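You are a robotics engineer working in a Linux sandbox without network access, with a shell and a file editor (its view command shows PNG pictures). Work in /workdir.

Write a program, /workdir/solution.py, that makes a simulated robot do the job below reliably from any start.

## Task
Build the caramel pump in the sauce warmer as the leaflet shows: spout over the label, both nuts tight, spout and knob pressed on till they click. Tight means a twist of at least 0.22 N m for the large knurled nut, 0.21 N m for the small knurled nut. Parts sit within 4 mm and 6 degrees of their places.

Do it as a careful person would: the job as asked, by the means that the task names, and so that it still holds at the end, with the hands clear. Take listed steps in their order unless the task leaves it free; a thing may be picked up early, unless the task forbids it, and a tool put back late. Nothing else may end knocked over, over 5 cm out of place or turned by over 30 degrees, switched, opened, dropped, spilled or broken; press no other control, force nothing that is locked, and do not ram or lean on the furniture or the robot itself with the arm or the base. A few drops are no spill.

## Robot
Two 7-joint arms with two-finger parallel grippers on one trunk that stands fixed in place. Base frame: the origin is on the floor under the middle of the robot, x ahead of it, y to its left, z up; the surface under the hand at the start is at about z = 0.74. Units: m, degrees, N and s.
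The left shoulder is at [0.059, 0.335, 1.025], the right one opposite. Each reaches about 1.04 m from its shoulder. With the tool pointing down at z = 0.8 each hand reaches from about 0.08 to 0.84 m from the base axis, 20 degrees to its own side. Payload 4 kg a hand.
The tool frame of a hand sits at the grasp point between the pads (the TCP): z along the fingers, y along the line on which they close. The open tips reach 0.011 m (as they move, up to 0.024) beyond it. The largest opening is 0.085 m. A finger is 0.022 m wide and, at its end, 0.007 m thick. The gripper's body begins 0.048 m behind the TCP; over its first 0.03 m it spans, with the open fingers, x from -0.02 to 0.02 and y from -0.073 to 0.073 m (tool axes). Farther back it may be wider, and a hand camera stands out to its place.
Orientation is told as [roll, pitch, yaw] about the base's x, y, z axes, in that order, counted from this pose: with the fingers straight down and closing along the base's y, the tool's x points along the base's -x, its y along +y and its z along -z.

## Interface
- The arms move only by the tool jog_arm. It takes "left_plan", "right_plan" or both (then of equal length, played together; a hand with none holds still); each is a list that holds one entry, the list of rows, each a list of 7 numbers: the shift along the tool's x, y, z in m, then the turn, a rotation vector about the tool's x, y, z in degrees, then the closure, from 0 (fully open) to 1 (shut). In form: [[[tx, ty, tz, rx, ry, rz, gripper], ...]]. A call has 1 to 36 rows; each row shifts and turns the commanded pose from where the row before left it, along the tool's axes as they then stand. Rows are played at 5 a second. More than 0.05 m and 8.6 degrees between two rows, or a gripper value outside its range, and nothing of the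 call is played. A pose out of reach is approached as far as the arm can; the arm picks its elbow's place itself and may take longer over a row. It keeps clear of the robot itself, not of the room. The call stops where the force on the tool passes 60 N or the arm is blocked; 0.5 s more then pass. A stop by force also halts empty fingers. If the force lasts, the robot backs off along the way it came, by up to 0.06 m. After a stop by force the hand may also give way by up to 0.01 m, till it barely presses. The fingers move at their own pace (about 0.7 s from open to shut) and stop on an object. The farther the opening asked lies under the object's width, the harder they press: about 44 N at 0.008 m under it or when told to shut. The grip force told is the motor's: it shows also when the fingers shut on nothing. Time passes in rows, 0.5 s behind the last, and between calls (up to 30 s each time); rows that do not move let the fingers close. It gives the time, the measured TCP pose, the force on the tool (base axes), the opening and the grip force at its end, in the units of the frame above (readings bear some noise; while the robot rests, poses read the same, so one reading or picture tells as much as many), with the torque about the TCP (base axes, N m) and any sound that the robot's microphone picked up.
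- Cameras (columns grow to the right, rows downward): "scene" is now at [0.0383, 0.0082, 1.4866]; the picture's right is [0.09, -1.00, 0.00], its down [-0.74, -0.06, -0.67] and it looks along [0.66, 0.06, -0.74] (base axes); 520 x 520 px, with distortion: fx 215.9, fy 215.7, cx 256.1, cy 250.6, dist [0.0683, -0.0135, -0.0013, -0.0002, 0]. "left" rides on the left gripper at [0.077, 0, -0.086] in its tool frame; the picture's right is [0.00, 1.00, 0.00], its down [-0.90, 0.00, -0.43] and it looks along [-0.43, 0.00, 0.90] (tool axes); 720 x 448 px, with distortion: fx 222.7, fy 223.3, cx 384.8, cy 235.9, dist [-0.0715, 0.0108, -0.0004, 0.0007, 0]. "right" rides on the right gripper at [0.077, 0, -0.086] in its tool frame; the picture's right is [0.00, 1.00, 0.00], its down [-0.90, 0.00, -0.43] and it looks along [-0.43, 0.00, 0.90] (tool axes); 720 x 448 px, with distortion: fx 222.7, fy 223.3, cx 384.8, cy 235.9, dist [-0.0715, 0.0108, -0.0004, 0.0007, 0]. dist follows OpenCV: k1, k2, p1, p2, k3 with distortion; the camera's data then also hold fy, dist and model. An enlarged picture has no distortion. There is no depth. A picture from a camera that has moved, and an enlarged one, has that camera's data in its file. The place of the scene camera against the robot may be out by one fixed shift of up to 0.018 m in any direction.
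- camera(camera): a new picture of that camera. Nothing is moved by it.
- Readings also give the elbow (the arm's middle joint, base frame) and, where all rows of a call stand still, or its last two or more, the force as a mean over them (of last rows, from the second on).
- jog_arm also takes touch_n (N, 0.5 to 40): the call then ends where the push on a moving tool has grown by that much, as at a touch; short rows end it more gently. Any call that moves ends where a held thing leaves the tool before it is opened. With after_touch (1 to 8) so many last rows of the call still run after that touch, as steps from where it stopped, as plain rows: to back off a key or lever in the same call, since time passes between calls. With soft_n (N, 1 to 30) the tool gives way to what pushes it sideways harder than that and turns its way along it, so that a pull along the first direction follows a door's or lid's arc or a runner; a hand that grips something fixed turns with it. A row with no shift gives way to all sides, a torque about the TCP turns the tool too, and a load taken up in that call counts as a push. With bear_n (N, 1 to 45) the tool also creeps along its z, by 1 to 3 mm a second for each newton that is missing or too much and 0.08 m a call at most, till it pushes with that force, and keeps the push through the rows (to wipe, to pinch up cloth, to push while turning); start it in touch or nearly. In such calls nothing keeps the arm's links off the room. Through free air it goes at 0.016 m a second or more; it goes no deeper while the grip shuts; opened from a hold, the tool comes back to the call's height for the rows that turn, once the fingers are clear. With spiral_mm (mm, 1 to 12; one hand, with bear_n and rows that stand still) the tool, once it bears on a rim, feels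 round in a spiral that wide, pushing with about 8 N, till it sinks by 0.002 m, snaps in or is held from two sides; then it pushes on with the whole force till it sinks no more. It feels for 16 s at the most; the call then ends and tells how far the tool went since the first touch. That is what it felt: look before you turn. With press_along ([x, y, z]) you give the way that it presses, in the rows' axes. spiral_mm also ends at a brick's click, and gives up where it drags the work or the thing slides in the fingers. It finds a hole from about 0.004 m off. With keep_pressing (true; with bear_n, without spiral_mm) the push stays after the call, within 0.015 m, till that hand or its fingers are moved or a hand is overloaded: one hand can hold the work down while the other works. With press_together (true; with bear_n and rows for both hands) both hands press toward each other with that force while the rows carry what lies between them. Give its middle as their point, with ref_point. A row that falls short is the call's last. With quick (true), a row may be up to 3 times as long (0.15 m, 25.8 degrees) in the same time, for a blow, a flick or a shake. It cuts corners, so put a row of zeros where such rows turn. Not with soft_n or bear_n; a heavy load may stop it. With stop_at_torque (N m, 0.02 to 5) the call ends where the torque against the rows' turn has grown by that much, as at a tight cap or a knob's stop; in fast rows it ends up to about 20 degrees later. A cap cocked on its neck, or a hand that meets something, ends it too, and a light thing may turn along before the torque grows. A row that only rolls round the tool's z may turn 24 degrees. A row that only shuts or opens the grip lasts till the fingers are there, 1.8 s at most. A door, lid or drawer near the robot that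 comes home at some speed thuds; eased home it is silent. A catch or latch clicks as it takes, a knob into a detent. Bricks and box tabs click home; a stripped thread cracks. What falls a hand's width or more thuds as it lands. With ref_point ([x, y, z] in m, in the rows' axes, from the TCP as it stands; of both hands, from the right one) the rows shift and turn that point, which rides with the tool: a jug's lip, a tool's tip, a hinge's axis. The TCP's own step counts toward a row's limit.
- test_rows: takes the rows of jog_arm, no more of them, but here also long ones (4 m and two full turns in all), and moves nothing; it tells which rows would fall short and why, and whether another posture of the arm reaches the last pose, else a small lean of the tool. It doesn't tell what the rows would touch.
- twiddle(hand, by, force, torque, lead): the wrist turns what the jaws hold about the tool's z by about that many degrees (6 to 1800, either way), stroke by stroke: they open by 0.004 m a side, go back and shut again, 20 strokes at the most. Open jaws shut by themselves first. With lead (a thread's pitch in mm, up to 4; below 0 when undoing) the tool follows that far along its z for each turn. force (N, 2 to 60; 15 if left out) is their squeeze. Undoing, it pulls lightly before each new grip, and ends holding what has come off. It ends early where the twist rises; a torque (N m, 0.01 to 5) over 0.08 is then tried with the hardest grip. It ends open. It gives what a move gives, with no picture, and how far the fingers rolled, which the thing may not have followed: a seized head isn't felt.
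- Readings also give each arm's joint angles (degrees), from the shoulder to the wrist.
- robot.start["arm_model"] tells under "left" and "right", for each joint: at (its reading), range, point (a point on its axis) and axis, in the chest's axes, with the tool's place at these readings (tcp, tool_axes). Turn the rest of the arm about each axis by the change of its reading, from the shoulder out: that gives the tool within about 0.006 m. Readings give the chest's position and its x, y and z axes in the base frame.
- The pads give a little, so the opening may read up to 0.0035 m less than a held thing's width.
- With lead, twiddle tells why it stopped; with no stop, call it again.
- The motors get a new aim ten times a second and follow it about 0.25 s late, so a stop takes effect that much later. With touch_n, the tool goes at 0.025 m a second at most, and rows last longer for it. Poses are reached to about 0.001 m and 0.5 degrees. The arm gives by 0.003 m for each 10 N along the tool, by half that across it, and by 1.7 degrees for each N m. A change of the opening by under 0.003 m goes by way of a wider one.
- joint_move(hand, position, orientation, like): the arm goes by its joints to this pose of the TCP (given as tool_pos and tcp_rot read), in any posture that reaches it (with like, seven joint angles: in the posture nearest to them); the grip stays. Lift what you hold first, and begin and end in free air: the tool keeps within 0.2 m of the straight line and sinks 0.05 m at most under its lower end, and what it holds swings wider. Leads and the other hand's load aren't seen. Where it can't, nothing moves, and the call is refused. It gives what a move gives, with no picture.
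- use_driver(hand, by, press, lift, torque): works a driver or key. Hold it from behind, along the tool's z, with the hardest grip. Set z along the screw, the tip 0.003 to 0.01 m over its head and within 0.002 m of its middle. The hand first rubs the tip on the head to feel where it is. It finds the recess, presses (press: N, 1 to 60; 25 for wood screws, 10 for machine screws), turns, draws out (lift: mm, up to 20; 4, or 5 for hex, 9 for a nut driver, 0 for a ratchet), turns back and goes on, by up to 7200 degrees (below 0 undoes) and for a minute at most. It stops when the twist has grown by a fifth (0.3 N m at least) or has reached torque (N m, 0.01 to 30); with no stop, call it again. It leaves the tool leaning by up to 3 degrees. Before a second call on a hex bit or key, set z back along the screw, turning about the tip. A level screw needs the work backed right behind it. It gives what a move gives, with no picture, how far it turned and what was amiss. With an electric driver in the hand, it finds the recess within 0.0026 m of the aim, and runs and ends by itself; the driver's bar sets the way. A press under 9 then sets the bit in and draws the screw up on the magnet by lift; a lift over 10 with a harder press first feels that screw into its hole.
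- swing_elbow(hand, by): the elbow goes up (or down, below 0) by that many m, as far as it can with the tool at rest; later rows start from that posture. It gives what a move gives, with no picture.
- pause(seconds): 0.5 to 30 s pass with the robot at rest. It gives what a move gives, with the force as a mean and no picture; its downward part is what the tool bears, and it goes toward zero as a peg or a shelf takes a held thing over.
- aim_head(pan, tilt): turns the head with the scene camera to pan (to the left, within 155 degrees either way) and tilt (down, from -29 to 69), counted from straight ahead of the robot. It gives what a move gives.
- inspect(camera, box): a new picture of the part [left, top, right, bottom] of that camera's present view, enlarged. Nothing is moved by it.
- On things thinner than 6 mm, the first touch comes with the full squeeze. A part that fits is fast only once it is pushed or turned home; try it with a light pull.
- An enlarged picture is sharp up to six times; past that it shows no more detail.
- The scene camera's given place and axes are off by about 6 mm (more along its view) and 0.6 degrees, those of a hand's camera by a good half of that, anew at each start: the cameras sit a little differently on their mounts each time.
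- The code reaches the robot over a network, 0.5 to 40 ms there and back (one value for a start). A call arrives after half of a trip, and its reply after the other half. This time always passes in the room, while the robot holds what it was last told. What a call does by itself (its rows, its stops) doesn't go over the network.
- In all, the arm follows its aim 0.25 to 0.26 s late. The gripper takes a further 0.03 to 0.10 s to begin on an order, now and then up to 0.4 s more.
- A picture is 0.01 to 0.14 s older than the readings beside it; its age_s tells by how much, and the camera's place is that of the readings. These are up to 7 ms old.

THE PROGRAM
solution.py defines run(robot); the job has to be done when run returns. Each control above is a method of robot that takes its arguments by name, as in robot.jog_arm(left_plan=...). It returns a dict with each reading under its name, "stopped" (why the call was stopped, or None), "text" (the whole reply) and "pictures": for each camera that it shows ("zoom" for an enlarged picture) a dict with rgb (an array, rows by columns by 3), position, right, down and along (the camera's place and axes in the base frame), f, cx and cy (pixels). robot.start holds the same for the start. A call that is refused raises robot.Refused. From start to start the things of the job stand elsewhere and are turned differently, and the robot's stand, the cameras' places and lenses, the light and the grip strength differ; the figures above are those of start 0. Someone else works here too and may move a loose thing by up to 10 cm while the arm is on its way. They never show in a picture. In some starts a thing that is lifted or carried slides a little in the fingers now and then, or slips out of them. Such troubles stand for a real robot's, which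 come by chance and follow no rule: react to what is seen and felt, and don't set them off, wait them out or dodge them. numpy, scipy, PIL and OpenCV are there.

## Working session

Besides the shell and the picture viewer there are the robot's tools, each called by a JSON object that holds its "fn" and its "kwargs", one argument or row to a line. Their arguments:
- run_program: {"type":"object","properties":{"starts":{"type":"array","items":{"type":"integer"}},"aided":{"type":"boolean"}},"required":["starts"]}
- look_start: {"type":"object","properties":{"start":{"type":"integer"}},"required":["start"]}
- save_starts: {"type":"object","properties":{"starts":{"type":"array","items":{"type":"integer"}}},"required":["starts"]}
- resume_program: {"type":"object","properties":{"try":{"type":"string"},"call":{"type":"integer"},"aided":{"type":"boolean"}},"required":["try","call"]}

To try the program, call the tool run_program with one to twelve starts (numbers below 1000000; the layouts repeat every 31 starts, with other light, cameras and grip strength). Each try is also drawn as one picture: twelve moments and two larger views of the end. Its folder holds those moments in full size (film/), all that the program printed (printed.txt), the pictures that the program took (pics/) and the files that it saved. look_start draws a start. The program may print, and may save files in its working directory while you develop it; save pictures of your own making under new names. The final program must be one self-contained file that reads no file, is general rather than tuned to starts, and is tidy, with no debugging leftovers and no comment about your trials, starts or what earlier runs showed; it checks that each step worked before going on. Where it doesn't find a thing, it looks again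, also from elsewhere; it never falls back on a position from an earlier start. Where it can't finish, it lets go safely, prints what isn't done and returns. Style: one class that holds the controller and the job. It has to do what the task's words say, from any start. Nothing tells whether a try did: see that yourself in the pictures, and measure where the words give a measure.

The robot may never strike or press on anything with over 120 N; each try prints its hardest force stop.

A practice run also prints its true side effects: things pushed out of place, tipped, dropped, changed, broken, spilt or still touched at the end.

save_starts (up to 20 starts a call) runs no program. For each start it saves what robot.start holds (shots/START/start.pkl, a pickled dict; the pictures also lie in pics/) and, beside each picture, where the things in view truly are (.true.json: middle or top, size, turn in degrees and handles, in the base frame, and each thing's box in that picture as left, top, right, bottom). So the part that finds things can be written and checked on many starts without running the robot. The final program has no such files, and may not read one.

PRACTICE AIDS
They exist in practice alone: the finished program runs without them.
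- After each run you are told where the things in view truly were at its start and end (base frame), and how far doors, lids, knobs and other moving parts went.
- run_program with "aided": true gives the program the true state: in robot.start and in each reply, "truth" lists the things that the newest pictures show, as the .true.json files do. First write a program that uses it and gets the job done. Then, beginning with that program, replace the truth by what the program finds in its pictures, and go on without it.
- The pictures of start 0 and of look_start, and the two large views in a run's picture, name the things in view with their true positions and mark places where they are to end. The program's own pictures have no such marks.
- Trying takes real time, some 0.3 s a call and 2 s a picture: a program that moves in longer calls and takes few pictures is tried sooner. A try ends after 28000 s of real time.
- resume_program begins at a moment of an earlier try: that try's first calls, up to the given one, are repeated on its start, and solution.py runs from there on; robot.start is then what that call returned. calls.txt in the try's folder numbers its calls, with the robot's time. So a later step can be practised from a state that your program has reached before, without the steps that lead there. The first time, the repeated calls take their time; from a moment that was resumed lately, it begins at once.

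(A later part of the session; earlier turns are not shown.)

```bash
cd /workdir && cat src/30_seeing.py
```

```text
    # ------------------------------------------------------------------------------ seeing

    def snap(self, hand, points, margin=0.03):
        """An enlarged picture of these points from where the hand is."""
        lens = self.lens[hand]
        rays = place(np.linalg.inv(self.pose(hand) @ CAMERA_MOUNT), points)
        flat = np.clip(rays[:, :2] / np.maximum(rays[:, 2:], 0.01), -1.5, 1.5)
        square = dot(flat, flat)[:, None]
        pixels = flat * (1 + lens['dist'][0] * square + lens['dist'][1] * square ** 2) * lens['f']
        pixels += [lens['cx'], lens['cy']]
        distance, limits = norm(rays.mean(0)), np.array(lens['rgb'].shape[1::-1])
        half = np.clip(np.ptp(pixels, axis=0) / 2 + margin / distance * lens['f'], [64, 40], limits / 2)
        middle = np.clip((pixels.min(0) + pixels.max(0)) / 2, half, limits - half)
        area = np.r_[middle - half, middle + half].astype(int).tolist()
        return self.view(hand, self.call('inspect', camera=hand, box=area)['pictures']['zoom'], distance)

    def view(self, hand, picture, distance):
        """A picture with its camera, and a copy at the scale at which things are searched for."""
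        axes = Rotation.from_matrix(np.transpose([picture[key] for key in ('right', 'down', 'along')]))
        sharp = np.ascontiguousarray(picture['rgb'])
        zoom = max(1, picture['f'] / distance / PIXELS_PER_METRE)
        return SimpleNamespace(
            hand=hand, mount=frame(picture['position'], axes.as_matrix()), sharp=sharp, zoom=zoom,
            rgb=cv2.resize(sharp, None, fx=1 / zoom, fy=1 / zoom, interpolation=cv2.INTER_AREA),
            focal=picture['f'] / zoom, centre=(np.array([picture['cx'], picture['cy']]) + 0.5) / zoom - 0.5,
            own=moved(finger_solids(self.gap(hand)) + HAND_SOLIDS[:1], self.pose(hand)),
            scale=picture['f'] / zoom / distance, maps=None, explained=set())

    def camera(self, view):
        return view.mount @ self.mount_error[view.hand]

    def project(self, view, points):
        """Pixels of points in the base frame, and whether they lie in the picture."""
        camera = self.camera(view)
        rays = (points - camera[:3, 3]) @ camera[:3, :3]
        pixels = view.focal * rays[..., :2] / np.maximum(rays[..., 2:], 0.01) + view.centre
        return pixels, ((pixels > 3) & (pixels < np.array(view.rgb.shape[1::-1]) - 4)).all(-1)

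    @staticmethod
    def shades(rgb):
        logs = np.log(cv2.GaussianBlur(rgb.astype(np.float32), (0, 0), 0.8) + 6)
        return logs @ np.float32([[1, 0, 1 / 3], [-1, -1, 1 / 3], [0, 1, 1 / 3]])

    def balance(self, hand, views):
        """Learn a camera's colour cast from the table, which fills most of these views."""
        shades = np.vstack([self.shades(view.rgb[::6, ::6]).reshape(-1, 3) for view in views])
        blue = shades[:, 1] - shades[:, 0]
        self.cast[hand] = np.float32(np.median(shades[blue > np.median(blue)], 0) - COLOURS['table'][0])

    def find_table(self, views):
        spots = np.c_[grid(*(np.arange(low, high, 0.01) for low, high in WORK_AREA.T))]
        spots, blue = np.c_[spots, np.full(len(spots), TABLE)], np.zeros(len(spots), bool)
        for view in views:
            pixels, inside = self.project(view, spots)
            wide = cv2.erode(self.maps(view)[0], np.ones((25, 25)))
            blue[inside] |= wide[tuple(pixels[inside, ::-1].astype(int).T)] > 150
        self.table_sides = ConvexHull(spots[blue, :2]).equations

    def inside_table(self, spots):
        """How far these spots are from the nearest edge of the table."""
        return 0.01 - (spots[:, :2] @ self.table_sides[:, :2].T + self.table_sides[:, 2]).max(1)

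    def maps(self, view):
        """For each pixel, 0 to 200: how well it fits each colour and each direction of an edge."""
        if view.maps is None:
            shades = self.shades(view.rgb) - self.cast[view.hand]
            fits = [np.maximum(likeness(shades, *usual), likeness(shades, *BLEACHED[name]) if name in BLEACHED else 0)
                    for name, usual in COLOURS.items()]
            shades[..., 2] -= np.log(290 - cv2.GaussianBlur(np.float32(view.rgb).mean(2), (0, 0), 0.8))
            shades[..., 2] *= 0.7
            span = 2 * int(0.003 * view.scale) + 1
            disc = cv2.getStructuringElement(cv2.MORPH_ELLIPSE, (span, span))
            glint = cv2.morphologyEx(np.ascontiguousarray(shades[..., 2]), cv2.MORPH_TOPHAT, disc)
            fits += [1 - fits[0], cv2.dilate(np.clip(glint / 0.3 - 0.3, 0, 1) * (1 - fits[0]), disc)]
            dx, dy = (cv2.Sobel(shades, -1, *order, scale=1 / 8) for order in ((1, 0), (0, 1)))
            even, odd, power = (cv2.GaussianBlur(layer, (0, 0), 1.3) for layer in
                                (dot(dy, dy) - dot(dx, dx), -2 * dot(dx, dy), dot(dx, dx) + dot(dy, dy)))
            fits += [0.5 + (even * np.cos(double) + odd * np.sin(double)) / (2 * power + 0.002)
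                     for double in np.arange(DIRECTIONS, dtype=np.float32) * 2 * np.pi / DIRECTIONS]
            view.maps = (200 * np.clip(fits, 0, 1)).astype(np.uint8)
        return view.maps

    def others(self, thing):
        return [other for other in self.things.values() if other is not thing and other.pose is not None]

    def obstacles(self, thing):
        return [solid for other in self.others(thing) for solid in moved(other.solids, other.pose)]

    def cover(self, view, hulls):
        """The part of a view that these convex things take up."""
        covered = np.zeros(view.rgb.shape[:2], np.uint8)
        for hull in hulls:
            pixels = np.clip(self.project(view, hull)[0], -9999, 9999)
            cv2.fillConvexPoly(covered, cv2.convexHull(pixels.astype(np.int32)), 1)
        return covered

    def explain(self, view, wanted):
        """Make what is known to be in a view count as background, and wipe out its edges."""
        known = {other.name for other in self.others(wanted)} | {'fingers'}
        if not view.explained <= known:
            view.maps, view.explained = None, set()
        maps = self.maps(view)
        for name in known - view.explained:
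            thing = self.things.get(name)
            hulls = [surface(solid, 1) for solid in (moved(thing.solids, thing.pose) if thing else view.own[:-1])]
            covered = cv2.dilate(self.cover(view, hulls), np.ones((7, 7)))
            traced = covered.copy()
            if name in SUPPORTS and covered.any():
                tops = self.cover(view, [hull[hull[:, 2] > hull[:, 2].max() - 2 * MM] for hull in hulls])
                traced &= 1 - cv2.dilate(tops, np.ones((11, 11)))
                points, tangents = self.visible_edges(thing, thing.pose, view)
                reach = tangents * max(0.002, thing.size / 40)
                for ends in self.project(view, np.stack([points - reach, points + reach], 1))[0].astype(int):
                    cv2.line(traced, *ends.tolist(), 1, 3)
            maps[0, covered > 0] = 200
            maps[EDGE:, traced > 0] = 100
            maps[CHANNELS.index('shiny'), traced > 0] //= 2
        view.explained = known

    def unhidden(self, thing, view, points):
        """Which points lie in the picture and behind neither the fingers nor another thing."""
        eye, middle = self.camera(view)[:3, 3], points.reshape(-1, 3).mean(0)
        solids = list(view.own)
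        for other in self.others(thing):
            offset, sight = place(other.pose, other.centre[None])[0] - eye, unit(middle - eye)
            if norm(offset - dot(offset, sight) * sight) < 0.7 * (other.size + thing.size):
                solids += moved(other.solids, other.pose)
        return self.project(view, points)[1] & (first_hit(solids, eye, points, 0.4 * MM)[1] > 1)

    def visible_edges(self, thing, pose, view):
        if not self.project(view, place(pose, thing.edges[:, :3]))[1].any():
            return np.zeros((2, 0, 3))
        points, shown = outline(thing, place(np.linalg.inv(pose), self.camera(view)[None, :3, 3]))
        points, tangents = place(pose, points[0]), thing.edges[:, 3:6] @ pose[:3, :3].T
        shown = shown[0] & self.unhidden(thing, view, points)
        shown &= norm(np.cross(tangents, unit(points - self.camera(view)[:3, 3]))) > 0.25
        return points[shown], tangents[shown]

    def rate(self, thing, poses, views, samples=None):
        """How well a thing's edges and colours at each pose agree with the views, from 0 to 1;
        roughly, if only so many samples are to be used."""
        if thing.sketches is None:
            thing.sketches = [part[:, :150] for part in templates(thing, thing.centre + 0.35 * SIGHT_LINES)]
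        tallies, best = np.zeros((2, 3, len(poses))), np.zeros(len(poses))
        centres = place(poses, thing.centre[None])[:, 0]
        for view in views:
            camera, (pixels, _) = self.camera(view), self.project(view, centres)
            reach = 0.4 * thing.size * view.focal / norm(centres - camera[:3, 3])
            half = np.array(view.rgb.shape[1::-1]) / 2
            chosen = np.flatnonzero((np.abs(pixels - half) < half + reach[:, None]).all(1))
            if not len(chosen):
                continue
            local = np.float32(np.linalg.inv(camera) @ poses[chosen])
            eyes = -np.einsum('ni,nij->nj', local[:, :3, 3], local[:, :3, :3])
            if samples:
                sight = ((eyes - thing.centre) @ SIGHT_LINES.T).argmax(1)
                points, tangents, channels = (part[sight, :samples] for part in thing.sketches)
            else:
                points, tangents, channels = templates(thing, eyes)
            x, y, z = np.swapaxes(local[:, :3, :3] @ np.swapaxes(points, 1, 2) + local[:, :3, 3:], 0, 1)
            dx, dy, dz = np.swapaxes(local[:, :3, :3] @ np.swapaxes(tangents, 1, 2), 0, 1)
            bearing = np.rint(np.arctan2(dy - dz * y / z, dx - dz * x / z) * (DIRECTIONS / np.pi)).astype(int)
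            u = (view.focal * x / z + float(view.centre[0] + 0.5)).astype(int)
            v = (view.focal * y / z + float(view.centre[1] + 0.5)).astype(int)
            inside = (u > 0) & (u < 2 * half[0]) & (v > 0) & (v < 2 * half[1])
            if not samples:
                inside &= self.unhidden(thing, view, place(poses[chosen], points))
            kinds = np.float32([channels == EDGE, (channels > 0) & (channels < EDGE), channels == 0])
            layers = channels + (channels == EDGE) * (bearing % DIRECTIONS)
            answers = np.float32(self.maps(view)[layers, v * inside, u * inside] * inside) / 200
            tally = np.array([dot(kinds, answers), dot(kinds, np.float32(inside))]) / np.maximum(kinds.sum(2), 1)
            tallies[..., chosen] += tally
            best[chosen] = np.maximum(best[chosen], self.merit(tally) * (tally[1, 0] > 0.8))
        return np.maximum(self.merit(tallies), best) if samples else self.merit(tallies)

    @staticmethod
    def merit(tally):
        edges, colour, around = tally[0] / np.maximum(tally[1], 1e-6)
        seen = np.minimum(1, tally[1, 0] / 0.5)
        return seen * (0.2 + 0.8 * np.maximum(2 * edges - 1, 0)) * colour * (0.4 + 0.6 * around)

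    def edge_offsets(self, view, pixels, normals, reach):
        """How far along its normal the nearest strong edge is from each pixel, and how strong."""
        pixels, reach = (pixels + 0.5) * view.zoom - 0.5, reach * view.zoom
        steps = np.arange(-int(2 * reach), int(2 * reach) + 1) / 2
        across = normals[:, None, None] * steps[:, None, None]
        along = (normals[:, ::-1] * [1, -1])[:, None, None] * np.arange(-2, 3)[:, None] * 1.3 * view.zoom
        where = np.float32(pixels[:, None, None] + across + along).reshape(len(pixels), -1, 2)
        profile = cv2.remap(view.sharp, where, None, cv2.INTER_LINEAR, borderMode=cv2.BORDER_REPLICATE)
        profile = np.log(profile.reshape(len(pixels), len(steps), -1, 3).mean(2) + 20)
        slope = norm(gaussian_filter1d(profile, 1.6, axis=1, order=1, mode='nearest')) * 2
        before, peak, after = slope[:, :-2], slope[:, 1:-1], slope[:, 2:]
        merit = (peak >= before) * (peak > after) * peak * np.exp(-1.2 * (steps[1:-1] / reach) ** 2)
        pick = np.arange(len(pixels)), merit.argmax(1)
        shift = (before - after)[pick] / np.minimum(2 * (before - 2 * peak + after)[pick], -1e-9)
        offset = steps[1:-1][pick[1]] + np.clip(shift, -1, 1) / 2
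        return offset / view.zoom, merit[pick] / (merit[pick] + 0.03)

    def fit(self, thing, pose, views, play, reach=2 * MM, pivot=None, calibrate=False):
        """Draw a thing's edges onto those in the views.  The play says how far it may shift (mm)
        and turn (degrees): a row of six, or of six for each of several ways."""
        play = np.diag(play) if np.ndim(play) == 1 else np.array(play)
        play = play * np.repeat([MM, np.pi / 180], 3)
        pivot, gone = place(pose, (thing.centre if pivot is None else pivot)[None])[0], np.zeros(len(play) + 6)
        hand, start, start_error = views[0].hand, pose, self.mount_error[views[0].hand]
        mount_play = calibrate * np.repeat([3 * MM, 0.008], 3)
        for share in (1, 1, 0.6, 0.6, 0.4, 0.4):
            rows, offsets, weights = [np.eye(len(gone))], [-gone], [np.ones(len(gone))]
            for view in views:
                points, tangents = self.visible_edges(thing, pose, view)
                if len(points) < 4:
                    continue
                camera, pixels = self.camera(view), self.project(view, points)[0]
                normals = unit(self.project(view, points + 1e-4 * tangents)[0] - pixels)[:, ::-1] * [1, -1]
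                depth = (points - camera[:3, 3]) @ camera[:3, 2]
                window = max(2.5 / view.zoom, share * reach * view.focal / depth.mean())
                offset, strength = self.edge_offsets(view, pixels, normals, window)
                pull = np.c_[normals * view.focal, -dot(normals, pixels - view.centre)] / depth[:, None]
                rays, push = (points - camera[:3, 3]) @ camera[:3, :3], pull @ camera[:3, :3].T
                rows.append(np.c_[np.c_[push, np.cross(points - pivot, push)] @ play.T,
                                  -np.c_[pull, np.cross(rays, pull)] * mount_play])
                offsets.append(offset)
                noise = 0.7 / view.zoom + 0.5 * MM * view.focal / depth.mean()
                weights.append(strength / (1 + (2.5 * offset / window) ** 2) / noise ** 2)
            root = np.sqrt(np.concatenate(weights))
            gone += np.linalg.lstsq(np.vstack(rows) * root[:, None], np.concatenate(offsets) * root, rcond=None)[0]
            motion, error = gone[:-6] @ play, gone[-6:] * mount_play
            pose = frame(pivot + motion[:3], turn(np.degrees(motion[3:]))) @ frame(-pivot) @ start
            self.mount_error[hand] = start_error @ frame(error[:3], turn(np.degrees(error[3:])))
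        return pose

    @staticmethod
    def resting_play(pose):
        return (5, 5, 0.1, 0.1, 0.1, 5) if abs(pose[2, 2]) > 0.999 else (5, 5, 0.3, 0.7, 0.7, 5)

    @staticmethod
    def hint(view, thing, colour):
        """The pixels that have a thing's telling colour and some edge near them."""
        span = np.ones((2 * int(min(0.25 * thing.size, 0.03) * view.scale) + 1,) * 2)
        coloured = cv2.dilate(view.maps[CHANNELS.index(colour)], span if thing.size < 0.05 else np.ones((5, 5)))
        return (coloured > 110) & (cv2.dilate(view.maps[EDGE:].max(0), span) > 150)

    def search(self, thing, views, rests=None, near=None):
        """Leads on where a thing may be, on the table or on other things, best first."""
        step = max(2 * MM, thing.size / 22)
        low, high = WORK_AREA if near is None else (near[:2] - 0.14, near[:2] + 0.14)
        spots = grid(np.arange(low[0], high[0], step), np.arange(low[1], high[1], step))
        heights = self.height_map(0, [thing.name])
        spots = np.c_[spots, -self.clearance(heights, np.c_[spots, 0 * spots[:, 0]][:, None])]
        spots = spots[(spots[:, 2] < TABLE + 0.125) & (self.inside_table(spots) > 0.015)]
        for view in views:
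            self.explain(view, thing)
        found = []
        for rest in thing.rests if rests is None else rests:
            upright, hinted = abs(rest[2, 2]) > 0.99, np.zeros(len(spots), bool)
            for view in views:
                hint = self.hint(view, thing, thing.anchor_colours[0 if upright else -1])
                pixels, inside = self.project(view, spots + place(rest, thing.anchor[None]))
                hinted[inside] |= hint[tuple(pixels[inside, ::-1].astype(int).T)]
            sweep = 360 / (thing.symmetry if upright else 1)
            yaws = np.arange(0, sweep, 360 if sweep < 20 else 8)
            yaws = yaws[np.abs(wrap(yaws)) < 90] if thing.name in ('warmer', 'leaflet') else yaws
            trials = np.c_[np.repeat(spots[hinted], len(yaws), 0), np.tile(yaws, hinted.sum())]
            if not len(trials):
                continue
            nudges = grid(*[(-1, 0, 1)] * 2, [0], (-1, 0, 1) if len(yaws) > 1 else [0]) * [step, step, 0, 8]
            poses = frame(trials[:, :3], turn(trials[:, 3:] * Z)) @ rest
            ratings = [self.rate(thing, poses[i:i + 4000], views, 32) for i in range(0, len(poses), 4000)]
            trials = trials[np.argsort(-np.concatenate(ratings))[:2500]]
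            for scale, keep in ((0.5, 24), (0.25, 12), (0.12, 8), (0, 5)):
                poses = frame(trials[:, :3], turn(trials[:, 3:] * Z)) @ rest
                ratings, kept = self.rate(thing, poses, views, 150), []
                while len(kept) < keep and ratings.max() > 0:
                    kept.append(ratings.argmax())
                    apart = np.abs(trials - trials[kept[-1]])
                    ratings[(norm(apart[:, :2]) < 1.5 * step) & (np.abs(wrap(apart[:, 3])) < 13)] = 0
                if not kept:
                    break
                trials = (trials[kept, None] + scale * nudges).reshape(-1, 4)
            for pose in poses[kept]:
                pose = self.fit(thing, pose, views, self.resting_play(pose), step)
                found.append(self.lead(thing, pose, views))
        return sorted(found, key=lambda lead: -lead.worth)

    def lead(self, thing, pose, views):
        """A pose with its rating, and its worth against the thing's other poses: more if it
        accounts for more edges, less if it is perched high up."""
        inner = place(pose, (thing.points[::5] + thing.centre) / 2)
        taken = distance_to(self.obstacles(thing), inner)
        rating = self.rate(thing, pose[None], views)[0] * (1 - 0.8 * np.mean(taken == 0))
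        edges = outline(thing, thing.centre + 0.3 * pose[None, 2, :3])[1].sum()
        perched = place(pose, thing.points)[:, 2].min() > TABLE + 0.015
        return SimpleNamespace(pose=pose, rating=rating, worth=rating * edges ** 0.4 * (0.6 if perched else 1))

    def leaning(self, thing, pose, views):
        """The best pose near this one in which a thing leans on whatever is under it."""
        heights, chance = self.height_map(0, [thing.name]), np.random.default_rng(0)
        poses = pose[None]
        for scale in (1, 0.6, 0.35, 0.2):
            poses = poses[chance.integers(len(poses), size=700)]
            centres = place(poses, thing.centre[None])[:, 0]
            shifts, leans = chance.normal(0, scale, (2, len(poses), 3))
            poses = (frame(centres + shifts * (0.003 + thing.size / 20), turn(leans * [13, 13, 6]))
                     @ frame(-centres) @ poses)
            poses = shifted(poses, -self.clearance(heights, place(poses, thing.points))[:, None] * Z)
            poses = poses[np.argsort(-self.rate(thing, poses, views, 150))[:10]]
        leads = [self.lead(thing, self.fit(thing, pose, views, (2, 2, 1.5, 3, 3, 3)), views) for pose in poses[:3]]
        return max(leads, key=lambda lead: lead.rating)
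```

```bash
cd /workdir && cat src/40_finding.py
```

```text
    # ----------------------------------------------------------------------------- finding

    def look(self, hand, points, distance=0.2, slope=0, bearing=0, margin=0.04):
        """A view of these points from that far, that much off the vertical and from that side,
        or from as near to this as the arm can; None if it gets to no such place."""
        target = (points.min(0) + points.max(0)) / 2
        outward = target - SHOULDER * [1, SIDE[hand], 1]
        leans, sides, backs = grid((0, 10, -10, 20, 30), (0, 20, -20, 45, -45), (0, 0.04, 0.08, 0.14)).T
        heading = np.degrees(np.arctan2(outward[1], outward[0])) - SIDE[hand] * bearing + sides
        axes = (turn(heading[:, None] * Z) @ turn(-(slope + 12 + leans)[:, None] * Y)
                @ turn(180 * Z) @ FINGERS_DOWN)
        eyes = target - (distance + backs)[:, None] * (axes @ turn(-12 * Y) @ Z)
        poses = frame(eyes - axes @ CAMERA_MOUNT[:3, 3], axes)
        outer = np.vstack([self.hand_points, self.finger_points(self.gap(hand))])
        costs = np.abs(leans) / 10 + np.abs(sides) / 40 + backs / 0.03 + self.strain(hand, shifted(poses, 0.02 * Z))
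        costs[self.clearance(self.height_map(0.02), place(poses, outer)) < 0.02] = np.inf
        for pose in poses[np.argsort(costs)[:min(4, np.isfinite(costs).sum())]]:
            if self.travel(hand, pose):
                return self.snap(hand, points, margin)
        return None

    def look_either(self, points, *where, **how):
        """The same with the hand in use if the points are near enough, else with the nearer."""
        def far(hand):
            return norm(points.mean(0) - SHOULDER * [1, SIDE[hand], 1]) - 0.1 * (hand == self.active)
        for hand in sorted(HANDS, key=far):
            view = self.look(hand, points, *where, **how)
            if view:
                return [view]
        return []

    def overview(self, shift=0.0):
        """Views of the whole work area from well above the tallest thing."""
        views = []
        for hand, lanes in (('left', (0.42, 0.12)), ('right', (-0.5, -0.2))):
            for y, rows in zip(lanes, ((0.40, 0.62, 0.84), (0.84, 0.62, 0.40))):
                for x in rows:
                    axes = turn((-12 if x < 0.7 else -18) * Y) @ turn(180 * Z) @ FINGERS_DOWN
                    eye = np.array([min(x, 0.8) - abs(shift) / 2, y + shift, 1.17])
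                    if self.travel(hand, frame(eye - axes @ CAMERA_MOUNT[:3, 3], axes)):
                        tile = [x, y, TABLE] + grid((-0.16, 0.16), (-0.24, 0.24), [0])
                        views.append(self.snap(hand, tile, 0))
        return views

    def take_stock(self, names, views):
        """Search the views for each of these things in turn; True if all of them are plain."""
        ratings = []
        for name in names:
            self.things[name].pose = None
        for thing in (self.things[name] for name in names):
            for rests in (thing.rests if thing.may_lie else thing.rests[:1], thing.rests):
                thing.leads = self.search(thing, views, rests)
                thing.rating = thing.leads[0].rating if thing.leads else 0
                if thing.rating > SURE or len(rests) == len(thing.rests):
                    break
            thing.pose = thing.leads[0].pose if thing.leads else None
            ratings.append(thing.rating)
        return min(ratings) > LIKELY

    def calibrate(self, views):
        """Learn how each camera really sits on its hand, from the warmer seen from all round, and
        return these close views."""
        warmer, taken = self.things['warmer'], []
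        for hand, play in (('right', (5, 5, 0.1, 0.05, 0.05, 2)), ('left', (0.2, 0.2, 0.1, 0.05, 0.05, 0.1))):
            top = place(warmer.pose, warmer.edges[:, :3])
            close = [self.look(hand, top, *where, margin=0.012) for where in
                     ((0.2, 0, -75), (0.28, 0, 75), (0.17, 0, 0), (0.22, 38, 55))]
            close = [view for view in close if view]
            if len(close) < 3:
                raise RuntimeError('the warmer could not be seen from close by')
            own = close + [view for view in views if view.hand == hand]
            for reach in (8 * MM, 3 * MM, 1.5 * MM):
                warmer.pose = self.fit(warmer, warmer.pose, own, play, reach, calibrate=True)
            if self.rate(warmer, warmer.pose[None], close)[0] < 0.25:
                raise RuntimeError('the warmer was not recognised')
            taken += close
        return taken

    def find_label(self, views):
        """Turn the warmer's frame so that its label is at the low end of x."""
        warmer, shares = self.things['warmer'], []
        label = grid([-101], range(-40, 41, 8), range(25, 56, 6)) * MM
        ends = [warmer.pose, warmer.pose @ frame(rotation=turn(180 * Z))]
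        for pose in ends:
            points, brown = place(pose, label), []
            for view in views:
                if dot(self.camera(view)[:3, 3] - points[0], pose[:3, 0]) < -0.05:
                    pixels = self.project(view, points[self.unhidden(warmer, view, points)])[0].astype(int)
                    brown += list(self.maps(view)[CHANNELS.index('brown'), pixels[:, 1], pixels[:, 0]] / 200)
            shares.append(np.mean(brown) if brown else 0.15)
        warmer.pose = ends[np.argmax(shares)]

    def survey(self):
        """Find the table, the furniture on it and all parts."""
        for hand in HANDS:
            self.park(hand, afresh=True)
        for shift in (0.0, 0.07, -0.07):
            views = self.overview(shift)
            for hand in HANDS:
                self.balance(hand, [view for view in views if view.hand == hand])
            self.find_table(views)
            if self.take_stock(('leaflet', 'warmer'), views):
                break
        else:
            raise RuntimeError('the warmer and its leaflet were not found')
        self.take_stock(('well', 'body'), views)
        close = self.calibrate(views)
        self.find_label(views + close)
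        for view in views:
            view.maps, view.explained = None, set()
        self.take_stock([name for name in self.things if name != 'warmer'], views)
        for thing in self.things.values():
            if thing.sites and (thing.rating < SURE or thing.name in BALLS):
                self.locate(thing)
        self.compare_balls()

    def compare_balls(self):
        """Let the two balls change names if their close views fit better that way."""
        balls, leads = [self.things[name] for name in BALLS], []
        sightings = [(ball.pose, ball.views) for ball in balls]
        for ball in balls:
            ball.pose = None
        for ball, (pose, views) in product(balls, sightings):
            self.explain(views[0], ball)
            starts = shifted(pose, grid((-2, 0, 2), (-2, 0, 2), [0]) * MM)
            fits = [self.fit(ball, start, views, self.resting_play(pose)) for start in starts]
            leads.append(max((self.lead(ball, pose, views) for pose in fits), key=lambda lead: lead.rating))
        pairs = (leads[0], leads[3]), (leads[1], leads[2])
        for ball, lead in zip(balls, max(pairs, key=lambda pair: pair[0].rating * pair[1].rating)):
            ball.pose = lead.pose

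    def study(self, thing, pose):
        """Look closely at a place where a thing seems to be; the lead that this gives, if any."""
        for _ in range(2):
            thing.pose, points = pose, place(pose, thing.points)
            views = self.look_either(points, 0.17 + 0.4 * thing.size)
            if not views:
                return None
            self.explain(views[0], thing)
            best = self.lead(thing, self.fit(thing, pose, views, self.resting_play(pose), 3 * MM), views)
            if best.rating < SURE or thing.dropped:
                best = max([best, *self.search(thing, views, near=pose[:3, 3])], key=lambda lead: lead.worth)
            pose = best.pose
            if best.rating < FAINT or norm(place(pose, thing.points).mean(0) - points.mean(0)) < 0.015:
                break
        if best.rating < FAINT:
            return None
        thing.pose, points = pose, place(pose, thing.points)
        if thing.name not in BALLS and (self.propped(thing) or best.rating < LIKELY):
            views += self.look_either(points, 0.17 + 0.4 * thing.size, 30, 60)
            self.explain(views[-1], thing)
            best = self.lead(thing, self.fit(thing, pose, views, self.resting_play(pose)), views)
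            tilted = self.leaning(thing, pose, views)
            best = tilted if tilted.rating > 1.12 * best.rating and self.leans(thing, tilted.pose) else best
        best.views = views
        return best

    def propped(self, thing):
        """Whether a thing is on or against another one."""
        points = place(thing.pose, thing.points)
        around = -self.clearance(self.height_map(0.1 * thing.size, [thing.name]), points * [1, 1, 0])
        return max(around, points[:, 2].min()) > TABLE + 0.004

    @staticmethod
    def leans(thing, pose):
        return min(between(pose[2, :3], rest[2, :3]) for rest in thing.rests) > 3

    def clues(self, thing):
        """Poses at which to look for a thing: where it was, near there, and then anywhere."""
        if thing.pose is not None:
            thing.last_seen = place(thing.pose, thing.centre[None])[0]
            yield thing.pose
        if thing.last_seen is not None:
            area = thing.last_seen * [1, 1, 0] + grid((-0.13, 0.13), (-0.13, 0.13), [TABLE])
            views = self.look_either(area, 0.4)
            thing.leads = self.search(thing, views)[:2] + thing.leads
        for shift in (None, 0.07, -0.07):
            if shift:
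                loose = [name for name in self.things if name not in ('warmer', 'leaflet', *self.built)]
                self.take_stock(loose, self.overview(shift))
            for _ in range(min(len(thing.leads), 6)):
                lead = thing.leads.pop(0)
                if lead.rating > FAINT:
                    yield lead.pose

    def locate(self, thing):
        """Make sure of where a loose thing lies. A doubtful sighting counts only when no better
        one turns up."""
        tried, best = [], None
        for pose in self.clues(thing):
            centre = place(pose, thing.centre[None])[0]
            if all(norm(centre - earlier) > 0.008 for earlier in tried):
                tried.append(centre)
                lead, thing.pose = self.study(thing, pose), None
                if lead and (best is None or lead.rating > best.rating):
                    best = lead
                if best and best.rating > thing.enough:
                    break
        if best is None:
            thing.pose = None
            raise RuntimeError(f'the {thing.name} was not found')
        thing.pose, thing.views, thing.leads, thing.dropped = best.pose, best.views, [], False
        thing.enough = min(thing.enough, 0.8 * best.rating)
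```

```bash
cd /workdir && cat src/50_planning.py
```

```text
    # ---------------------------------------------------------------------------- planning

    def strain(self, hand, poses):
        """How awkward these tool poses are for an arm; infinite out of its reach."""
        joints, within = self.joints(hand, poses)
        cost = ((np.maximum(35 - joints[..., 3], 0) / 15) ** 2 + (joints[..., 6] / 130) ** 4
                + (np.maximum(joints[..., 5] - 95, 0) / 15) ** 2 + (joints[..., 4] / 100) ** 2
                + (np.maximum(joints[..., 0] - 35, 0) / 20) ** 2
                + (np.maximum(28 - self.least_bend(joints), 0) / 10) ** 2)
        return np.where(within, cost, np.inf)

    def misgiving(self, hand, poses):
        """A cost for tool poses that are like those in which this hand has just failed."""
        return sum(5 * (norm(poses[:, :3, 3] - failed[:3, 3]) < 0.012)
                   * (dot(poses[:, :3, :3], failed[:3, :3]).min(-1) > 0.95)
                   for failed_hand, failed in self.failed_grasps if failed_hand == hand)

    def stop(self, thing, choices, pose, rise, reach=None):
        """A pose where a thing is taken or left: the tool's poses for all its turns and grasps
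        there, and their cost for each hand as far as the arm and the bare table decide it."""
        tools = pose @ thing.turns[:, None] @ choices.poses
        lowest = tools[..., 2, 3] + np.einsum('kgi,gni->kgn', tools[..., 2, :3], choices.corners).min(-1)
        possible = (lowest > TABLE + 0.9 * MM) & (tools[..., 2, 2] < 0.2)
        tool, approach = tools[possible], np.broadcast_to(choices.approaches, possible.shape)[possible]
        costs = np.full((2, *possible.shape), np.inf)
        for cost, hand in zip(costs, HANDS):
            needed = [tool, shifted(tool, rise * Z), shifted(backed(tool, approach), 0.025 * Z)]
            cost[possible] = np.max([self.strain(hand, poses) for poses in needed + ([reach(tool)] if reach else [])], 0)
            cost[possible] += (between(tool[:, :3, 2], -Z) / 28) ** 2
            cost[possible] += self.misgiving(hand, tool)
        square = thing.name not in HEAVY or pose[2, 2] > 0.99
        return SimpleNamespace(pose=pose, tools=tools, costs=costs, square=square, checked=False)

    def lies_square(self, thing):
        """Whether a thing can be taken so that it is known well enough how it sits in the hand."""
        on_its_side = abs(thing.pose[2, 2]) < 0.5
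        return not (self.leans(thing, thing.pose) or on_its_side and self.propped(thing))

    def check_room(self, stop, choices, maps):
        """Add to a stop's costs for what stands in the hand's way there."""
        stop.checked = True
        turns, grips = np.nonzero(np.isfinite(stop.costs).any(0))
        for opening in np.unique(choices.openings[grips]):
            chosen = np.flatnonzero(choices.openings[grips] == opening)
            width = choices.grasps[grips[chosen[0]]].site.width
            fingers = np.float32(np.vstack([self.finger_points(opening), self.finger_points(width)[::3]]))
            for part in np.array_split(chosen, len(chosen) // 300 + 1):
                tools, way = stop.tools[turns[part], grips[part]], choices.approaches[grips[part]]
                tools = np.float32([backed(tools, share * way) for share in (0, 0.4, 1)])
                tips = self.clearance(maps, place(tools, fingers)).min(1) < 0.8 * MM
                hand = self.clearance(maps, place(tools[::2], np.float32(self.hand_points))).min(1) < 2 * MM
                cost = [12, 8, 3, 1] @ tips[1:] + [12, 8, 3] @ hand[2:]
                stop.costs[:, turns[part], grips[part]] += np.where(tips[0] | hand[1], np.inf, cost)

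    def room_maps(self, thing):
        """Height maps of all else, from one that lets the fingers brush by to a roomy one."""
        maps = [self.height_map(margin * MM, [thing.name]) for margin in (0, 1, 3, 7)]
        return np.array([cv2.erode(maps[0], np.ones((3, 3))), *maps])

    def free_spots(self, thing):
        """Bare places on the table: near the thing, between the arms and before each arm."""
        bare = self.height_map(0, [thing.name])[::10, ::10] < TABLE + MM
        spots = MAP_CORNER + 0.01 * np.argwhere(bare)
        room = np.minimum(distance_transform_edt(bare)[bare] * 0.01, self.inside_table(spots) + 0.02)
        room -= 0.5 * thing.size
        wishes = (thing.pose[:2, 3], (0.38, 0), (0.48, 0.25), (0.48, -0.25))
        return [spots[np.argmin(norm(spots - wish) - 3 * np.minimum(room, 0.075) + (room < 0.025))] for wish in wishes]

    @staticmethod
    def choices(thing):
        """A thing's grasps as arrays, with the corners of the hand that may come lowest in each."""
        if thing.choices is None:
            found = grasps(thing)
            openings = np.array([grasp.site.opening for grasp in found])
            corners = {spot.opening: np.vstack([surface(solid, 1) for solid in finger_solids(spot.opening)
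                                                + finger_solids(spot.width)[::5] + HAND_SOLIDS[::3]])
                       for spot in thing.sites}
            thing.choices = SimpleNamespace(
                grasps=found, openings=openings, corners=np.array([corners[opening] for opening in openings]),
                poses=np.array([grasp.pose for grasp in found]), costs=np.array([grasp.cost for grasp in found]),
                approaches=np.array([grasp.approach for grasp in found]),
                firm=np.array([grasp.site.hold == 'firm' for grasp in found]))
        return thing.choices

    def plan(self, thing, goal=None, rise=0.0):
        """The next move that brings a thing to the goal, or else to a bare place: straight there
        if a grasp suits both ends, or first to the table to be taken anew; None if there is none."""
        choices = self.choices(thing)
        maps = self.room_maps(thing)
        stops = [self.stop(thing, choices, thing.pose, 0.05)]
        if goal is not None:
            stops.append(self.stop(thing, choices, goal, rise))
            stops[1].costs[..., ~choices.firm] = np.inf
            stops[0].square &= self.lies_square(thing)
        first_relay = len(stops)
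        while True:
            ends = np.full(len(stops), np.inf)
            ends[1:2 if goal is not None else None] = 0
            costs = np.array([stop.costs.min(1) for stop in stops])
            costs[first_relay:] += np.array([2 * norm(stop.pose[:2, 3] - thing.pose[:2, 3])
                                             for stop in stops[first_relay:]]).reshape(-1, 1, 1)
            values, switch = ends, np.array([[0.7 * (hand != self.active)] for hand in HANDS])
            firsts = [0 if stop.square or goal is None else first_relay for stop in stops]
            for _ in range(5):
                arrivals = costs + values[:, None, None]
                onward = {first: arrivals[first:].min(0, initial=np.inf) for first in {*firsts}}
                totals = costs + [onward[first] for first in firsts] + choices.costs + RELAY_COST
                values = np.minimum(ends, totals.min((1, 2)))
            totals[0] += switch
            path, moves = [0], []
            while np.isfinite(values[0]) and ends[path[-1]] and len(path) < 6:
                moves.append(np.unravel_index(totals[path[-1]].argmin(), totals.shape[1:]))
                first = firsts[path[-1]]
                path.append(first + arrivals[first:, moves[-1][0], moves[-1][1]].argmin())
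            unchecked = [stops[index] for index in path if not stops[index].checked]
            for stop in unchecked:
                self.check_room(stop, choices, maps)
            if unchecked:
                continue
            if len(stops) > first_relay or values[0] < 3 * RELAY_COST:
                break
            for spot in self.free_spots(thing):
                for rest in thing.rests:
                    sweep = 360 / (thing.symmetry if abs(rest[2, 2]) > 0.99 else 1)
                    stops += [self.stop(thing, choices, frame([*spot, TABLE], turn(yaw * Z)) @ rest, 0.05)
                              for yaw in np.arange(0, sweep, 45)]
        if not moves:
            return None
        hand, index = moves[0]
        take, leave = (thing.turns[stops[i].costs[hand, :, index].argmin()] @ choices.poses[index] for i in path[:2])
        return SimpleNamespace(hand=HANDS[hand], grasp=choices.grasps[index], take=take, leave=leave,
                               end=stops[path[1]].pose, final=not ends[path[1]])

    def ways_out(self, thing):
        """Short shifts along which a thing is free to slide, those to more room and reach first."""
        ways = 0.04 * turn(np.arange(0, 360, 30)[:, None] * Z) @ X
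        points = place(thing.pose, thing.points) + 2 * MM * Z
        room = distance_to(self.obstacles(thing), points + np.multiply.outer((0, 0.3, 0.6, 1), ways)[:, :, None])
        inside, ends = (room == 0).sum(2), points.mean(0) + ways
        merit = (np.minimum(room[-1], 0.05).mean(1) + np.minimum(self.inside_table(ends), 0.08)
                 - np.maximum(norm(np.abs(ends[:, :2]) - SHOULDER[:2]), 0.65))
        return [ways[index] for index in np.argsort(-merit) if inside[:, index].max() == inside[0, index]]

    def touches(self, thing):
        """Tool poses with the fingertips on top of a thing, their costs, and the opening: shut,
        but for a ball, which is cradled between the tips."""
        centre = place(thing.pose, thing.centre[None])[0]
        hulls = [place(thing.pose, hull) for hull in thing.hulls]
        tops = np.array([[*hull.mean(0)[:2], hull[:, 2].max()] for hull in hulls])
        slopes = (-45, -34, -26, -18, -9, 0, 9, 18, 26, 34, 45)
        trials = grid(slopes, slopes, range(0, 360, 30), (-1, 0, 1), np.argsort(norm(tops - centre))[:2])
        leans, yaws, edges, tops = trials[:, :3] * [1, 1, 0], trials[:, 2:3], trials[:, 3:4], tops[trials[:, 4]]
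        axes = turn(leans) @ turn(yaws * Z) @ FINGERS_DOWN
        costs = norm(leans) / 20 + 100 * norm(tops - centre)
        if thing.name in BALLS:
            contacts = (fingertip(0) + 0.33 * thing.size) * Z + 6 * MM * edges * X
            return frame(centre, axes) @ frame(-contacts), costs + np.abs(edges[:, 0]), 0.75 * thing.size
        contacts = fingertip(0) * Z + edges * np.clip(7 * axes[:, 2], -1, 1) * [9.5 * MM, 6.5 * MM, 0]
        return frame(tops, axes) @ frame(-contacts), costs + 2 * edges[:, 0], 0

    def plan_drag(self, thing):
        """A hand, its opening, and its poses from the top of a thing along a way out; it keeps its
        lean or rights itself as it goes."""
        tools, costs, opening = self.touches(thing)
        outer = np.float32(np.vstack([self.hand_points, self.finger_points(opening)]))
        maps = self.room_maps(thing)[:4]
        heights = np.maximum(maps[0], self.height_map(0) - 2 * MM) if opening == 0 else maps[0]
        free = np.concatenate([self.clearance(heights, place(part, outer)) > 0
                               for part in np.array_split(np.float32(tools), 10)])
        free &= np.isfinite([self.strain(hand, tools) for hand in HANDS]).any(0)
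        kept = np.flatnonzero(free)[np.argsort(costs[free])[:300]]
        tools, costs = tools[kept], costs[kept]
        tips, upright = backed(tools, -fingertip(opening))[:, :3, 3], swing(tools[:, :3, 2], -Z)
        for length, way, righting in product((1, 0.5), self.ways_out(thing) if len(kept) else (), (0, 0.8)):
            paths = np.array([frame(tips + share * way, turn(share * righting * upright)) @ frame(-tips) @ tools
                              for share in np.linspace(0, length, 5)])
            tight = self.clearance(maps, place(paths, outer)).min(1) < MM
            needed = np.vstack([paths, shifted(paths[:1], 0.04 * Z)])
            totals = np.array([self.strain(hand, needed).max(0) + self.misgiving(hand, tools)
                               for hand in HANDS])
            totals += costs + np.where(tight[0], np.inf, [12, 8, 3] @ tight[1:])
            if np.isfinite(totals.min()):
                side, index = np.unravel_index(totals.argmin(), totals.shape)
                return HANDS[side], opening, paths[:, index]
        raise RuntimeError(f'no hand gets at the {thing.name}')
```

```bash
cd /workdir && cat src/60_handling.py src/70_job.py
```

```text
    # ---------------------------------------------------------------------------- handling

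    def pick(self, thing, move):
        """Take a thing as planned, after a last look, and lift it."""
        hand, grasp, spot = move.hand, move.grasp, move.grasp.site
        self.opening[hand] = spot.opening
        thing.misses += 1
        if not self.travel(hand, backed(thing.pose @ move.take, grasp.approach)):
            self.failed_grasps.append((hand, thing.pose @ move.take))
            return False
        view = self.snap(hand, place(thing.pose, thing.points))
        self.explain(view, thing)
        pose = self.fit(thing, thing.pose, [view] + thing.views, self.resting_play(thing.pose))
        found_again = norm(thing.pose[:3, 3] - thing.missed_at) < 0.005
        if (not found_again and self.share_seen(thing, pose, view) > 0.5
                and self.rate(thing, pose[None], [view])[0] < FAINT):
            print(f'The {thing.name} is no longer seen where it was.')
            thing.missed_at = thing.pose[:3, 3]
            self.follow(hand, [backed(self.aim[hand], 0.02)])
            return False
        thing.pose, tool = pose, pose @ move.take
        reached = (self.settle(hand, backed(tool, grasp.approach), 1.2 * MM)
                   and self.follow(hand, [backed(tool, 3 * MM)], step=0.005, touch_n=6)
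                   and self.settle(hand, tool))
        asked = spot.width - 3.5 * MM if spot.hold == 'pinch' else 0
        thing.least_gap, thing.grip_opening = max(spot.width - 4 * MM, asked + 0.5 * MM), spot.opening
        if reached:
            self.set_fingers(hand, asked)
        if not reached or not thing.least_gap < self.gap(hand) < spot.width + 3 * MM:
            if not (reached and self.tell_balls_apart(thing, self.gap(hand))):
                print(f'The fingers did not close on the {thing.name}.')
                self.failed_grasps.append((hand, tool))
            self.set_fingers(hand, spot.opening)
            self.follow(hand, [backed(tool, grasp.approach)], step=0.01)
            return False
        move.origin = tool @ np.linalg.inv(move.leave)
        missed = (np.linalg.inv(self.pose(hand)) @ tool)[:3, 3] * [1, 0, 1]
        thing.grip = frame(missed) @ np.linalg.inv(move.leave)
        thing.pose, self.held = None, thing
        if not self.follow(hand, [shifted(tool, 0.02 * Z)], step=0.005, touch_n=20):
            return False
        thing.misses = 0
        return True

    def tell_balls_apart(self, thing, width):
        """Let the balls change names if the one between the fingers has the other's width."""
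        for other in (self.things[name] for name in BALLS if thing.name in BALLS):
            if other is not thing and other.name not in self.built and abs(width - other.size) < 2 * MM:
                thing.pose, other.pose = other.pose, thing.pose
                return True
        return False

    def share_seen(self, thing, pose, view):
        points, shown = outline(thing, place(np.linalg.inv(pose), self.camera(view)[None, :3, 3]))
        return self.unhidden(thing, view, place(pose, points[shown])).mean()

    def tool_for(self, pose, height):
        """The tool's pose that holds the held thing in this pose, but with its origin that high."""
        return shifted(pose, (height - pose[2, 3]) * Z) @ np.linalg.inv(self.held.grip)

    def held_height(self, hand):
        return (self.pose(hand) @ self.held.grip)[2, 3]

    def let_go(self, move):
        hand, thing, self.held = move.hand, self.held, None
        thing.pose, self.aim[hand] = self.pose(hand) @ thing.grip, self.pose(hand)
        self.set_fingers(hand, move.grasp.site.opening)
        self.follow(hand, [backed(self.aim[hand], move.grasp.approach)], step=0.01)

    def set_down(self, move, pose):
        """Stand the held thing in this pose, lowering it until it touches."""
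        hand, thing, height = move.hand, self.held, pose[2, 3]
        if not self.travel(hand, self.tool_for(pose, height + 0.025)):
            return False
        if self.follow(hand, [self.tool_for(pose, height + 0.008)], step=0.005, touch_n=3):
            self.follow(hand, [self.tool_for(pose, height - 0.006)], step=0.002, touch_n=3)
        self.let_go(move)
        thing.pose = shifted(pose, (thing.pose - pose)[:3, 3] * [1, 1, 0])
        return True

    def bear(self, hand, force, rows, path=()):
        """Let the hand creep straight down until it pushes with that force, and keep it so."""
        return self.follow(hand, path, 0.004, rows, bear_n=force, press_along=(-self.aim[hand][2, :3]).tolist())

    def drag(self, thing):
        """Draw a thing that no grasp gets at into the open, with a light push on its top."""
        print(f'The {thing.name} cannot be taken where it lies.')
        hand, opening, path = self.plan_drag(thing)
        self.opening[hand], thing.misses = opening, 0
        self.failed_grasps.append((hand, path[0]))
        if self.travel(hand, shifted(path[0], 0.03 * Z)) and self.settle(hand, shifted(path[0], 0.008 * Z)):
            self.follow(hand, [shifted(path[0], -0.008 * Z)], step=0.002, touch_n=2)
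            path = shifted(path, (self.aim[hand] - path[0])[2, 3] * Z)
            self.bear(hand, 3, 0, [path[0], path[0], *path])
            self.follow(hand, [shifted(self.aim[hand], 0.04 * Z)], step=0.01)
            drawn = (backed(path[-1], -fingertip(opening)) - backed(path[0], -fingertip(opening)))[:3, 3]
            thing.pose, thing.dropped, thing.may_lie = shifted(thing.pose, 0.8 * drawn), True, True
        self.set_fingers(hand, FULL_OPENING)

    def insert(self, move, step):
        """Bring the held thing over its seat and put it in; try again if it catches on the rim."""
        hand, thing, seat = move.hand, self.held, self.seat(step)
        top = self.threshold(step)
        if not self.travel(hand, self.tool_for(seat, top + 0.02)):
            return False
        for nudge in ((0, 0, 0), (1, 1, 0), (-1, -1, 0), (1, -1, 0), (-1, 1, 0)):
            pose = shifted(seat, np.array(nudge) * 1.1 * MM)
            if self.lower(hand, step, pose):
                self.let_go(move)
                return True
            print(f'The {thing.name} did not go in.')
            if not self.follow(hand, [shifted(self.pose(hand), (top + 0.015 - self.held_height(hand)) * Z)], step=0.008):
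                return False
        return False

    def lower(self, hand, step, pose):
        """One try at putting the held thing in; True if it got to where it is to be let go."""
        if step.part in OVER_THE_ROD:
            tip = self.rod_tip()
            threaded = shifted(pose, (tip - pose[:3, 3]) * [1, 1, 0] * (step.part == 'large nut'))
            if not (self.settle(hand, self.tool_for(threaded, tip[2] + 0.006))
                    and self.follow(hand, [self.tool_for(threaded, step.entry + 0.012)], step=0.005, touch_n=5)):
                return False
        if not (self.follow(hand, [self.tool_for(pose, step.entry + 0.006)], step=0.005, touch_n=4)
                and self.settle(hand, self.tool_for(pose, step.entry + 0.003), 0.45 * MM)):
            return False
        if step.seat < step.release:
            self.follow(hand, [self.tool_for(pose, step.release + MM)], step=0.003, touch_n=3)
            return self.held_height(hand) < step.release + 0.005
        self.snapped = False
        for force in (5, 8, 14, 20) if step.pressed else (5, 7, 7):
            before = self.held_height(hand)
            self.bear(hand, force, int(np.clip((before - step.seat) / 0.0028 + 5, 8, 28)))
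            height = self.held_height(hand)
            if self.snapped if step.pressed else abs(height - step.seat) < 0.0025:
                return True
            if height < step.seat - 0.005 or (height > step.entry - 0.003 and force > 5):
                return False
        return height < step.seat + 0.01 and not step.pressed

    def carry(self, thing, move, step):
        """Take a thing and leave it as planned; if that fails, put it back or at least down."""
        hand = move.hand
        try:
            done = self.pick(thing, move) and (
                self.insert(move, step) if step and move.final else self.set_down(move, move.end))
            if self.held:
                self.failed_grasps += [(hand, pose @ move.leave) for pose in (move.origin, move.end)]
            return done
        finally:
            if self.held and not self.set_down(move, move.origin):
                below = self.tool_for(self.pose(hand) @ thing.grip, TABLE)
                self.follow(hand, [below], step=0.005, touch_n=3)
                self.let_go(move)

    def bring(self, thing, step=None):
        """One move of a thing toward its seat, or out of the way; True once it is there."""
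        self.locate(thing)
        goal, rise = None, 0
        if step:
            goal = shifted(self.seat(step), (step.release - step.seat) * Z)
            rise = self.threshold(step) + 0.025 - step.release
        move = self.plan(thing, goal, rise)
        if move is None or thing.misses > 3:
            self.drag(thing)
            return False
        try:
            return self.carry(thing, move, step) and move.final
        except InterruptedError as slip:
            print(slip)
            self.failed_grasps.append((move.hand, move.origin @ move.leave))
            return False

    # ----------------------------------------------------------------------------- the job

    def rod_tip(self):
        return place(self.things['plunger'].pose, 88 * MM * Z[None])[0]

    def threshold(self, step):
        """The height that a part has to clear on its way to its seat."""
        return self.rod_tip()[2] if step.part in OVER_THE_ROD else step.entry

    def seat(self, step):
        """The pose in which a part is to end."""
        base = self.things[step.base].pose
        if step.base == 'plunger':
            origin = self.rod_tip()
        else:
            origin = place(base, np.array([[step.offset, 0, step.entry - base[2, 3]]]))[0]
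        lengthwise = (base if step.base in ('well', 'body') else self.things['warmer'].pose)[:3, 0]
        lengthwise = lengthwise * np.sign(dot(lengthwise, self.things['warmer'].pose[:3, 0]))
        return frame([*origin[:2], step.seat], turn(np.degrees(np.arctan2(lengthwise[1], lengthwise[0])) * Z))

    def clear(self, support):
        """Take away whatever loose part lies on or in a thing."""
        for thing in self.others(support):
            if not thing.sites or thing.name in self.built or support.pose is None:
                continue
            foot = place(thing.pose, thing.centre[None])[0] * [1, 1, 0]
            rest = [name for name in self.things if name != support.name]
            over = -self.clearance(self.height_map(0, rest), foot[None]) > TABLE + MM
            if over and place(thing.pose, thing.points)[:, 2].min() > TABLE + 0.005:
                if not any(self.bring(thing) for _ in range(10)):
                    raise RuntimeError(f'the {thing.name} could not be taken off the {support.name}')

    def review(self, step, height):
        """Look at the pump from above and from the side; True if the step's part is that high."""
        thing, seat = self.things[step.part], self.seat(step)
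        seat[2, 3] = height
        thing.pose = seat
        target = place(seat, thing.points)
        target[:, 2] = np.maximum(target[:, 2], TABLE + 0.08)
        views = sum((self.look_either(target, 0.17 + 0.3 * thing.size, *side, margin=0.06)
                     for side in ((0, 0), (40, 55))), [])
        for view in views:
            self.maps(view)[CHANNELS.index('table')] = 200
        for name in {later.base for later in STEPS[STEPS.index(step) + 1:]} & {*self.built} - {step.part}:
            base, sway = self.things[name], 1.5 if name == 'plunger' else 0.1
            base.pose = self.fit(base, base.pose, views, (1, 1, 0.1, sway, sway, 0.7), 2.5 * MM, np.zeros(3))
        if thing.name in GLINTS:
            return any(self.shows_in_tube(step, view) for view in views[:1])
        poses = np.array([self.fit(thing, shifted(seat, rise * MM * Z), views, (1.2, 1.2, 0.1, 0.1, 0.1, 2))
                          for rise in (0, 6, 10, 14)])
        felt_home = step.pressed or step.part == 'plunger'
        ratings = self.rate(thing, poses, views) * [2 if felt_home else 1.1, 1, 1, 1]
        thing.pose = poses[ratings.argmax()]
        return ratings.argmax() == 0 and ratings[0] > 0.2

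    def shows_in_tube(self, step, view):
        """Whether a part deep in a tube shows from above, by its glint against the tube's wall."""
        radius, bore, contrast = GLINTS[step.part]
        seat, top = self.seat(step), self.things[step.part].points[:, 2].max()
        around = (turn(np.arange(0, 360, 15)[:, None] * Z) @ X)[:, None]
        grey = cv2.GaussianBlur(np.float32(view.sharp).mean(2), (0, 0), 1)

        def brightest(radii, height):
            points = place(seat, around * np.array(radii)[:, None] * MM + height * Z)
            pixels = np.float32((self.project(view, points)[0] + 0.5) * view.zoom - 0.5)
            return cv2.remap(grey, pixels, None, cv2.INTER_LINEAR).max(1)

        wall = brightest([bore], (step.entry - step.seat + top) / 2)
        return np.percentile(brightest(radius + spread(-2, 2, 0.5), top), 75) > contrast * np.median(wall)

    def tighten(self, step):
        """Screw a nut down until the twist is reached."""
        nut = self.things[step.part]
        choices, seat = self.choices(nut), self.seat(step)

        def upright(tools):
            axes = turn(swing(tools[..., :3, 2], -Z)) @ tools[..., :3, :3]
            return frame(seat[:3, 3] + (fingertip(nut.sites[0].width) + 2 * MM) * Z, axes)

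        stop = self.stop(nut, choices, seat, 0, upright)
        self.check_room(stop, choices, self.room_maps(nut))
        costs = stop.costs + choices.costs + np.array([0.7 * (hand != self.active) for hand in HANDS])[:, None, None]
        if np.isinf(costs.min()):
            raise RuntimeError(f'no hand reaches the {nut.name} from above')
        side, which, index = np.unravel_index(costs.argmin(), costs.shape)
        hand, grasp, tool = HANDS[side], choices.grasps[index], stop.tools[which, index]
        self.opening[hand] = grasp.site.opening
        if not self.travel(hand, backed(tool, grasp.approach)):
            self.failed_grasps.append((hand, tool))
            return False
        tight = False
        if self.follow(hand, [backed(tool, 0.004)], step=0.005, touch_n=6) and self.settle(hand, upright(tool)):
            roll = self.readings[f'{hand}_joint angles'][6]
            for _ in range(4):
                tight = 'rose to the torque' in str(self.call(
                    'twiddle', hand=hand, by=1800, lead=NUT_PITCH, torque=NUT_TORQUE)['stopped'])
                self.aim[hand] = self.pose(hand)
                if tight:
                    break
                self.settle(hand, frame(upright(tool)[:3, 3] - 3 * MM * Z, self.aim[hand][:3, :3]), 2 * MM)
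            rolled = SIDE[hand] * (self.readings[f'{hand}_joint angles'][6] - roll)
            self.follow(hand, [upright(tool) @ frame(rotation=turn(angle * Z)) for angle in spread(rolled, 0, 8)])
        self.follow(hand, [backed(tool, 0.004), backed(tool, grasp.approach)], step=0.008)
        return tight and self.review(step, NUT_TIGHT)

    def install(self, step):
        thing = self.things[step.part]
        self.clear(thing)
        for _ in range(16):
            if self.bring(thing, step):
                if self.review(step, step.seat):
                    break
                print(f'The {thing.name} does not sit in its place.')
        else:
            raise RuntimeError(f'the {thing.name} would not go into its place')
        self.built.append(thing.name)
        self.failed_grasps = []

    def build(self):
        undone = [step.part for step in STEPS]
        try:
            self.survey()
            self.clear(self.things['warmer'])
            for step in STEPS:
                self.install(step)
                if 'nut' in step.part and not any(self.tighten(step) for _ in range(3)):
                    raise RuntimeError(f'the {step.part} did not come tight')
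                undone.remove(step.part)
            print('The pump is built.')
        except (RuntimeError, self.robot.Refused) as trouble:
            print(f'Stopped, as {trouble}. Not done: {", ".join(undone)}.')
        if self.active:
            self.park(self.active)


def run(robot):
    PumpBuilder(robot).build()
```

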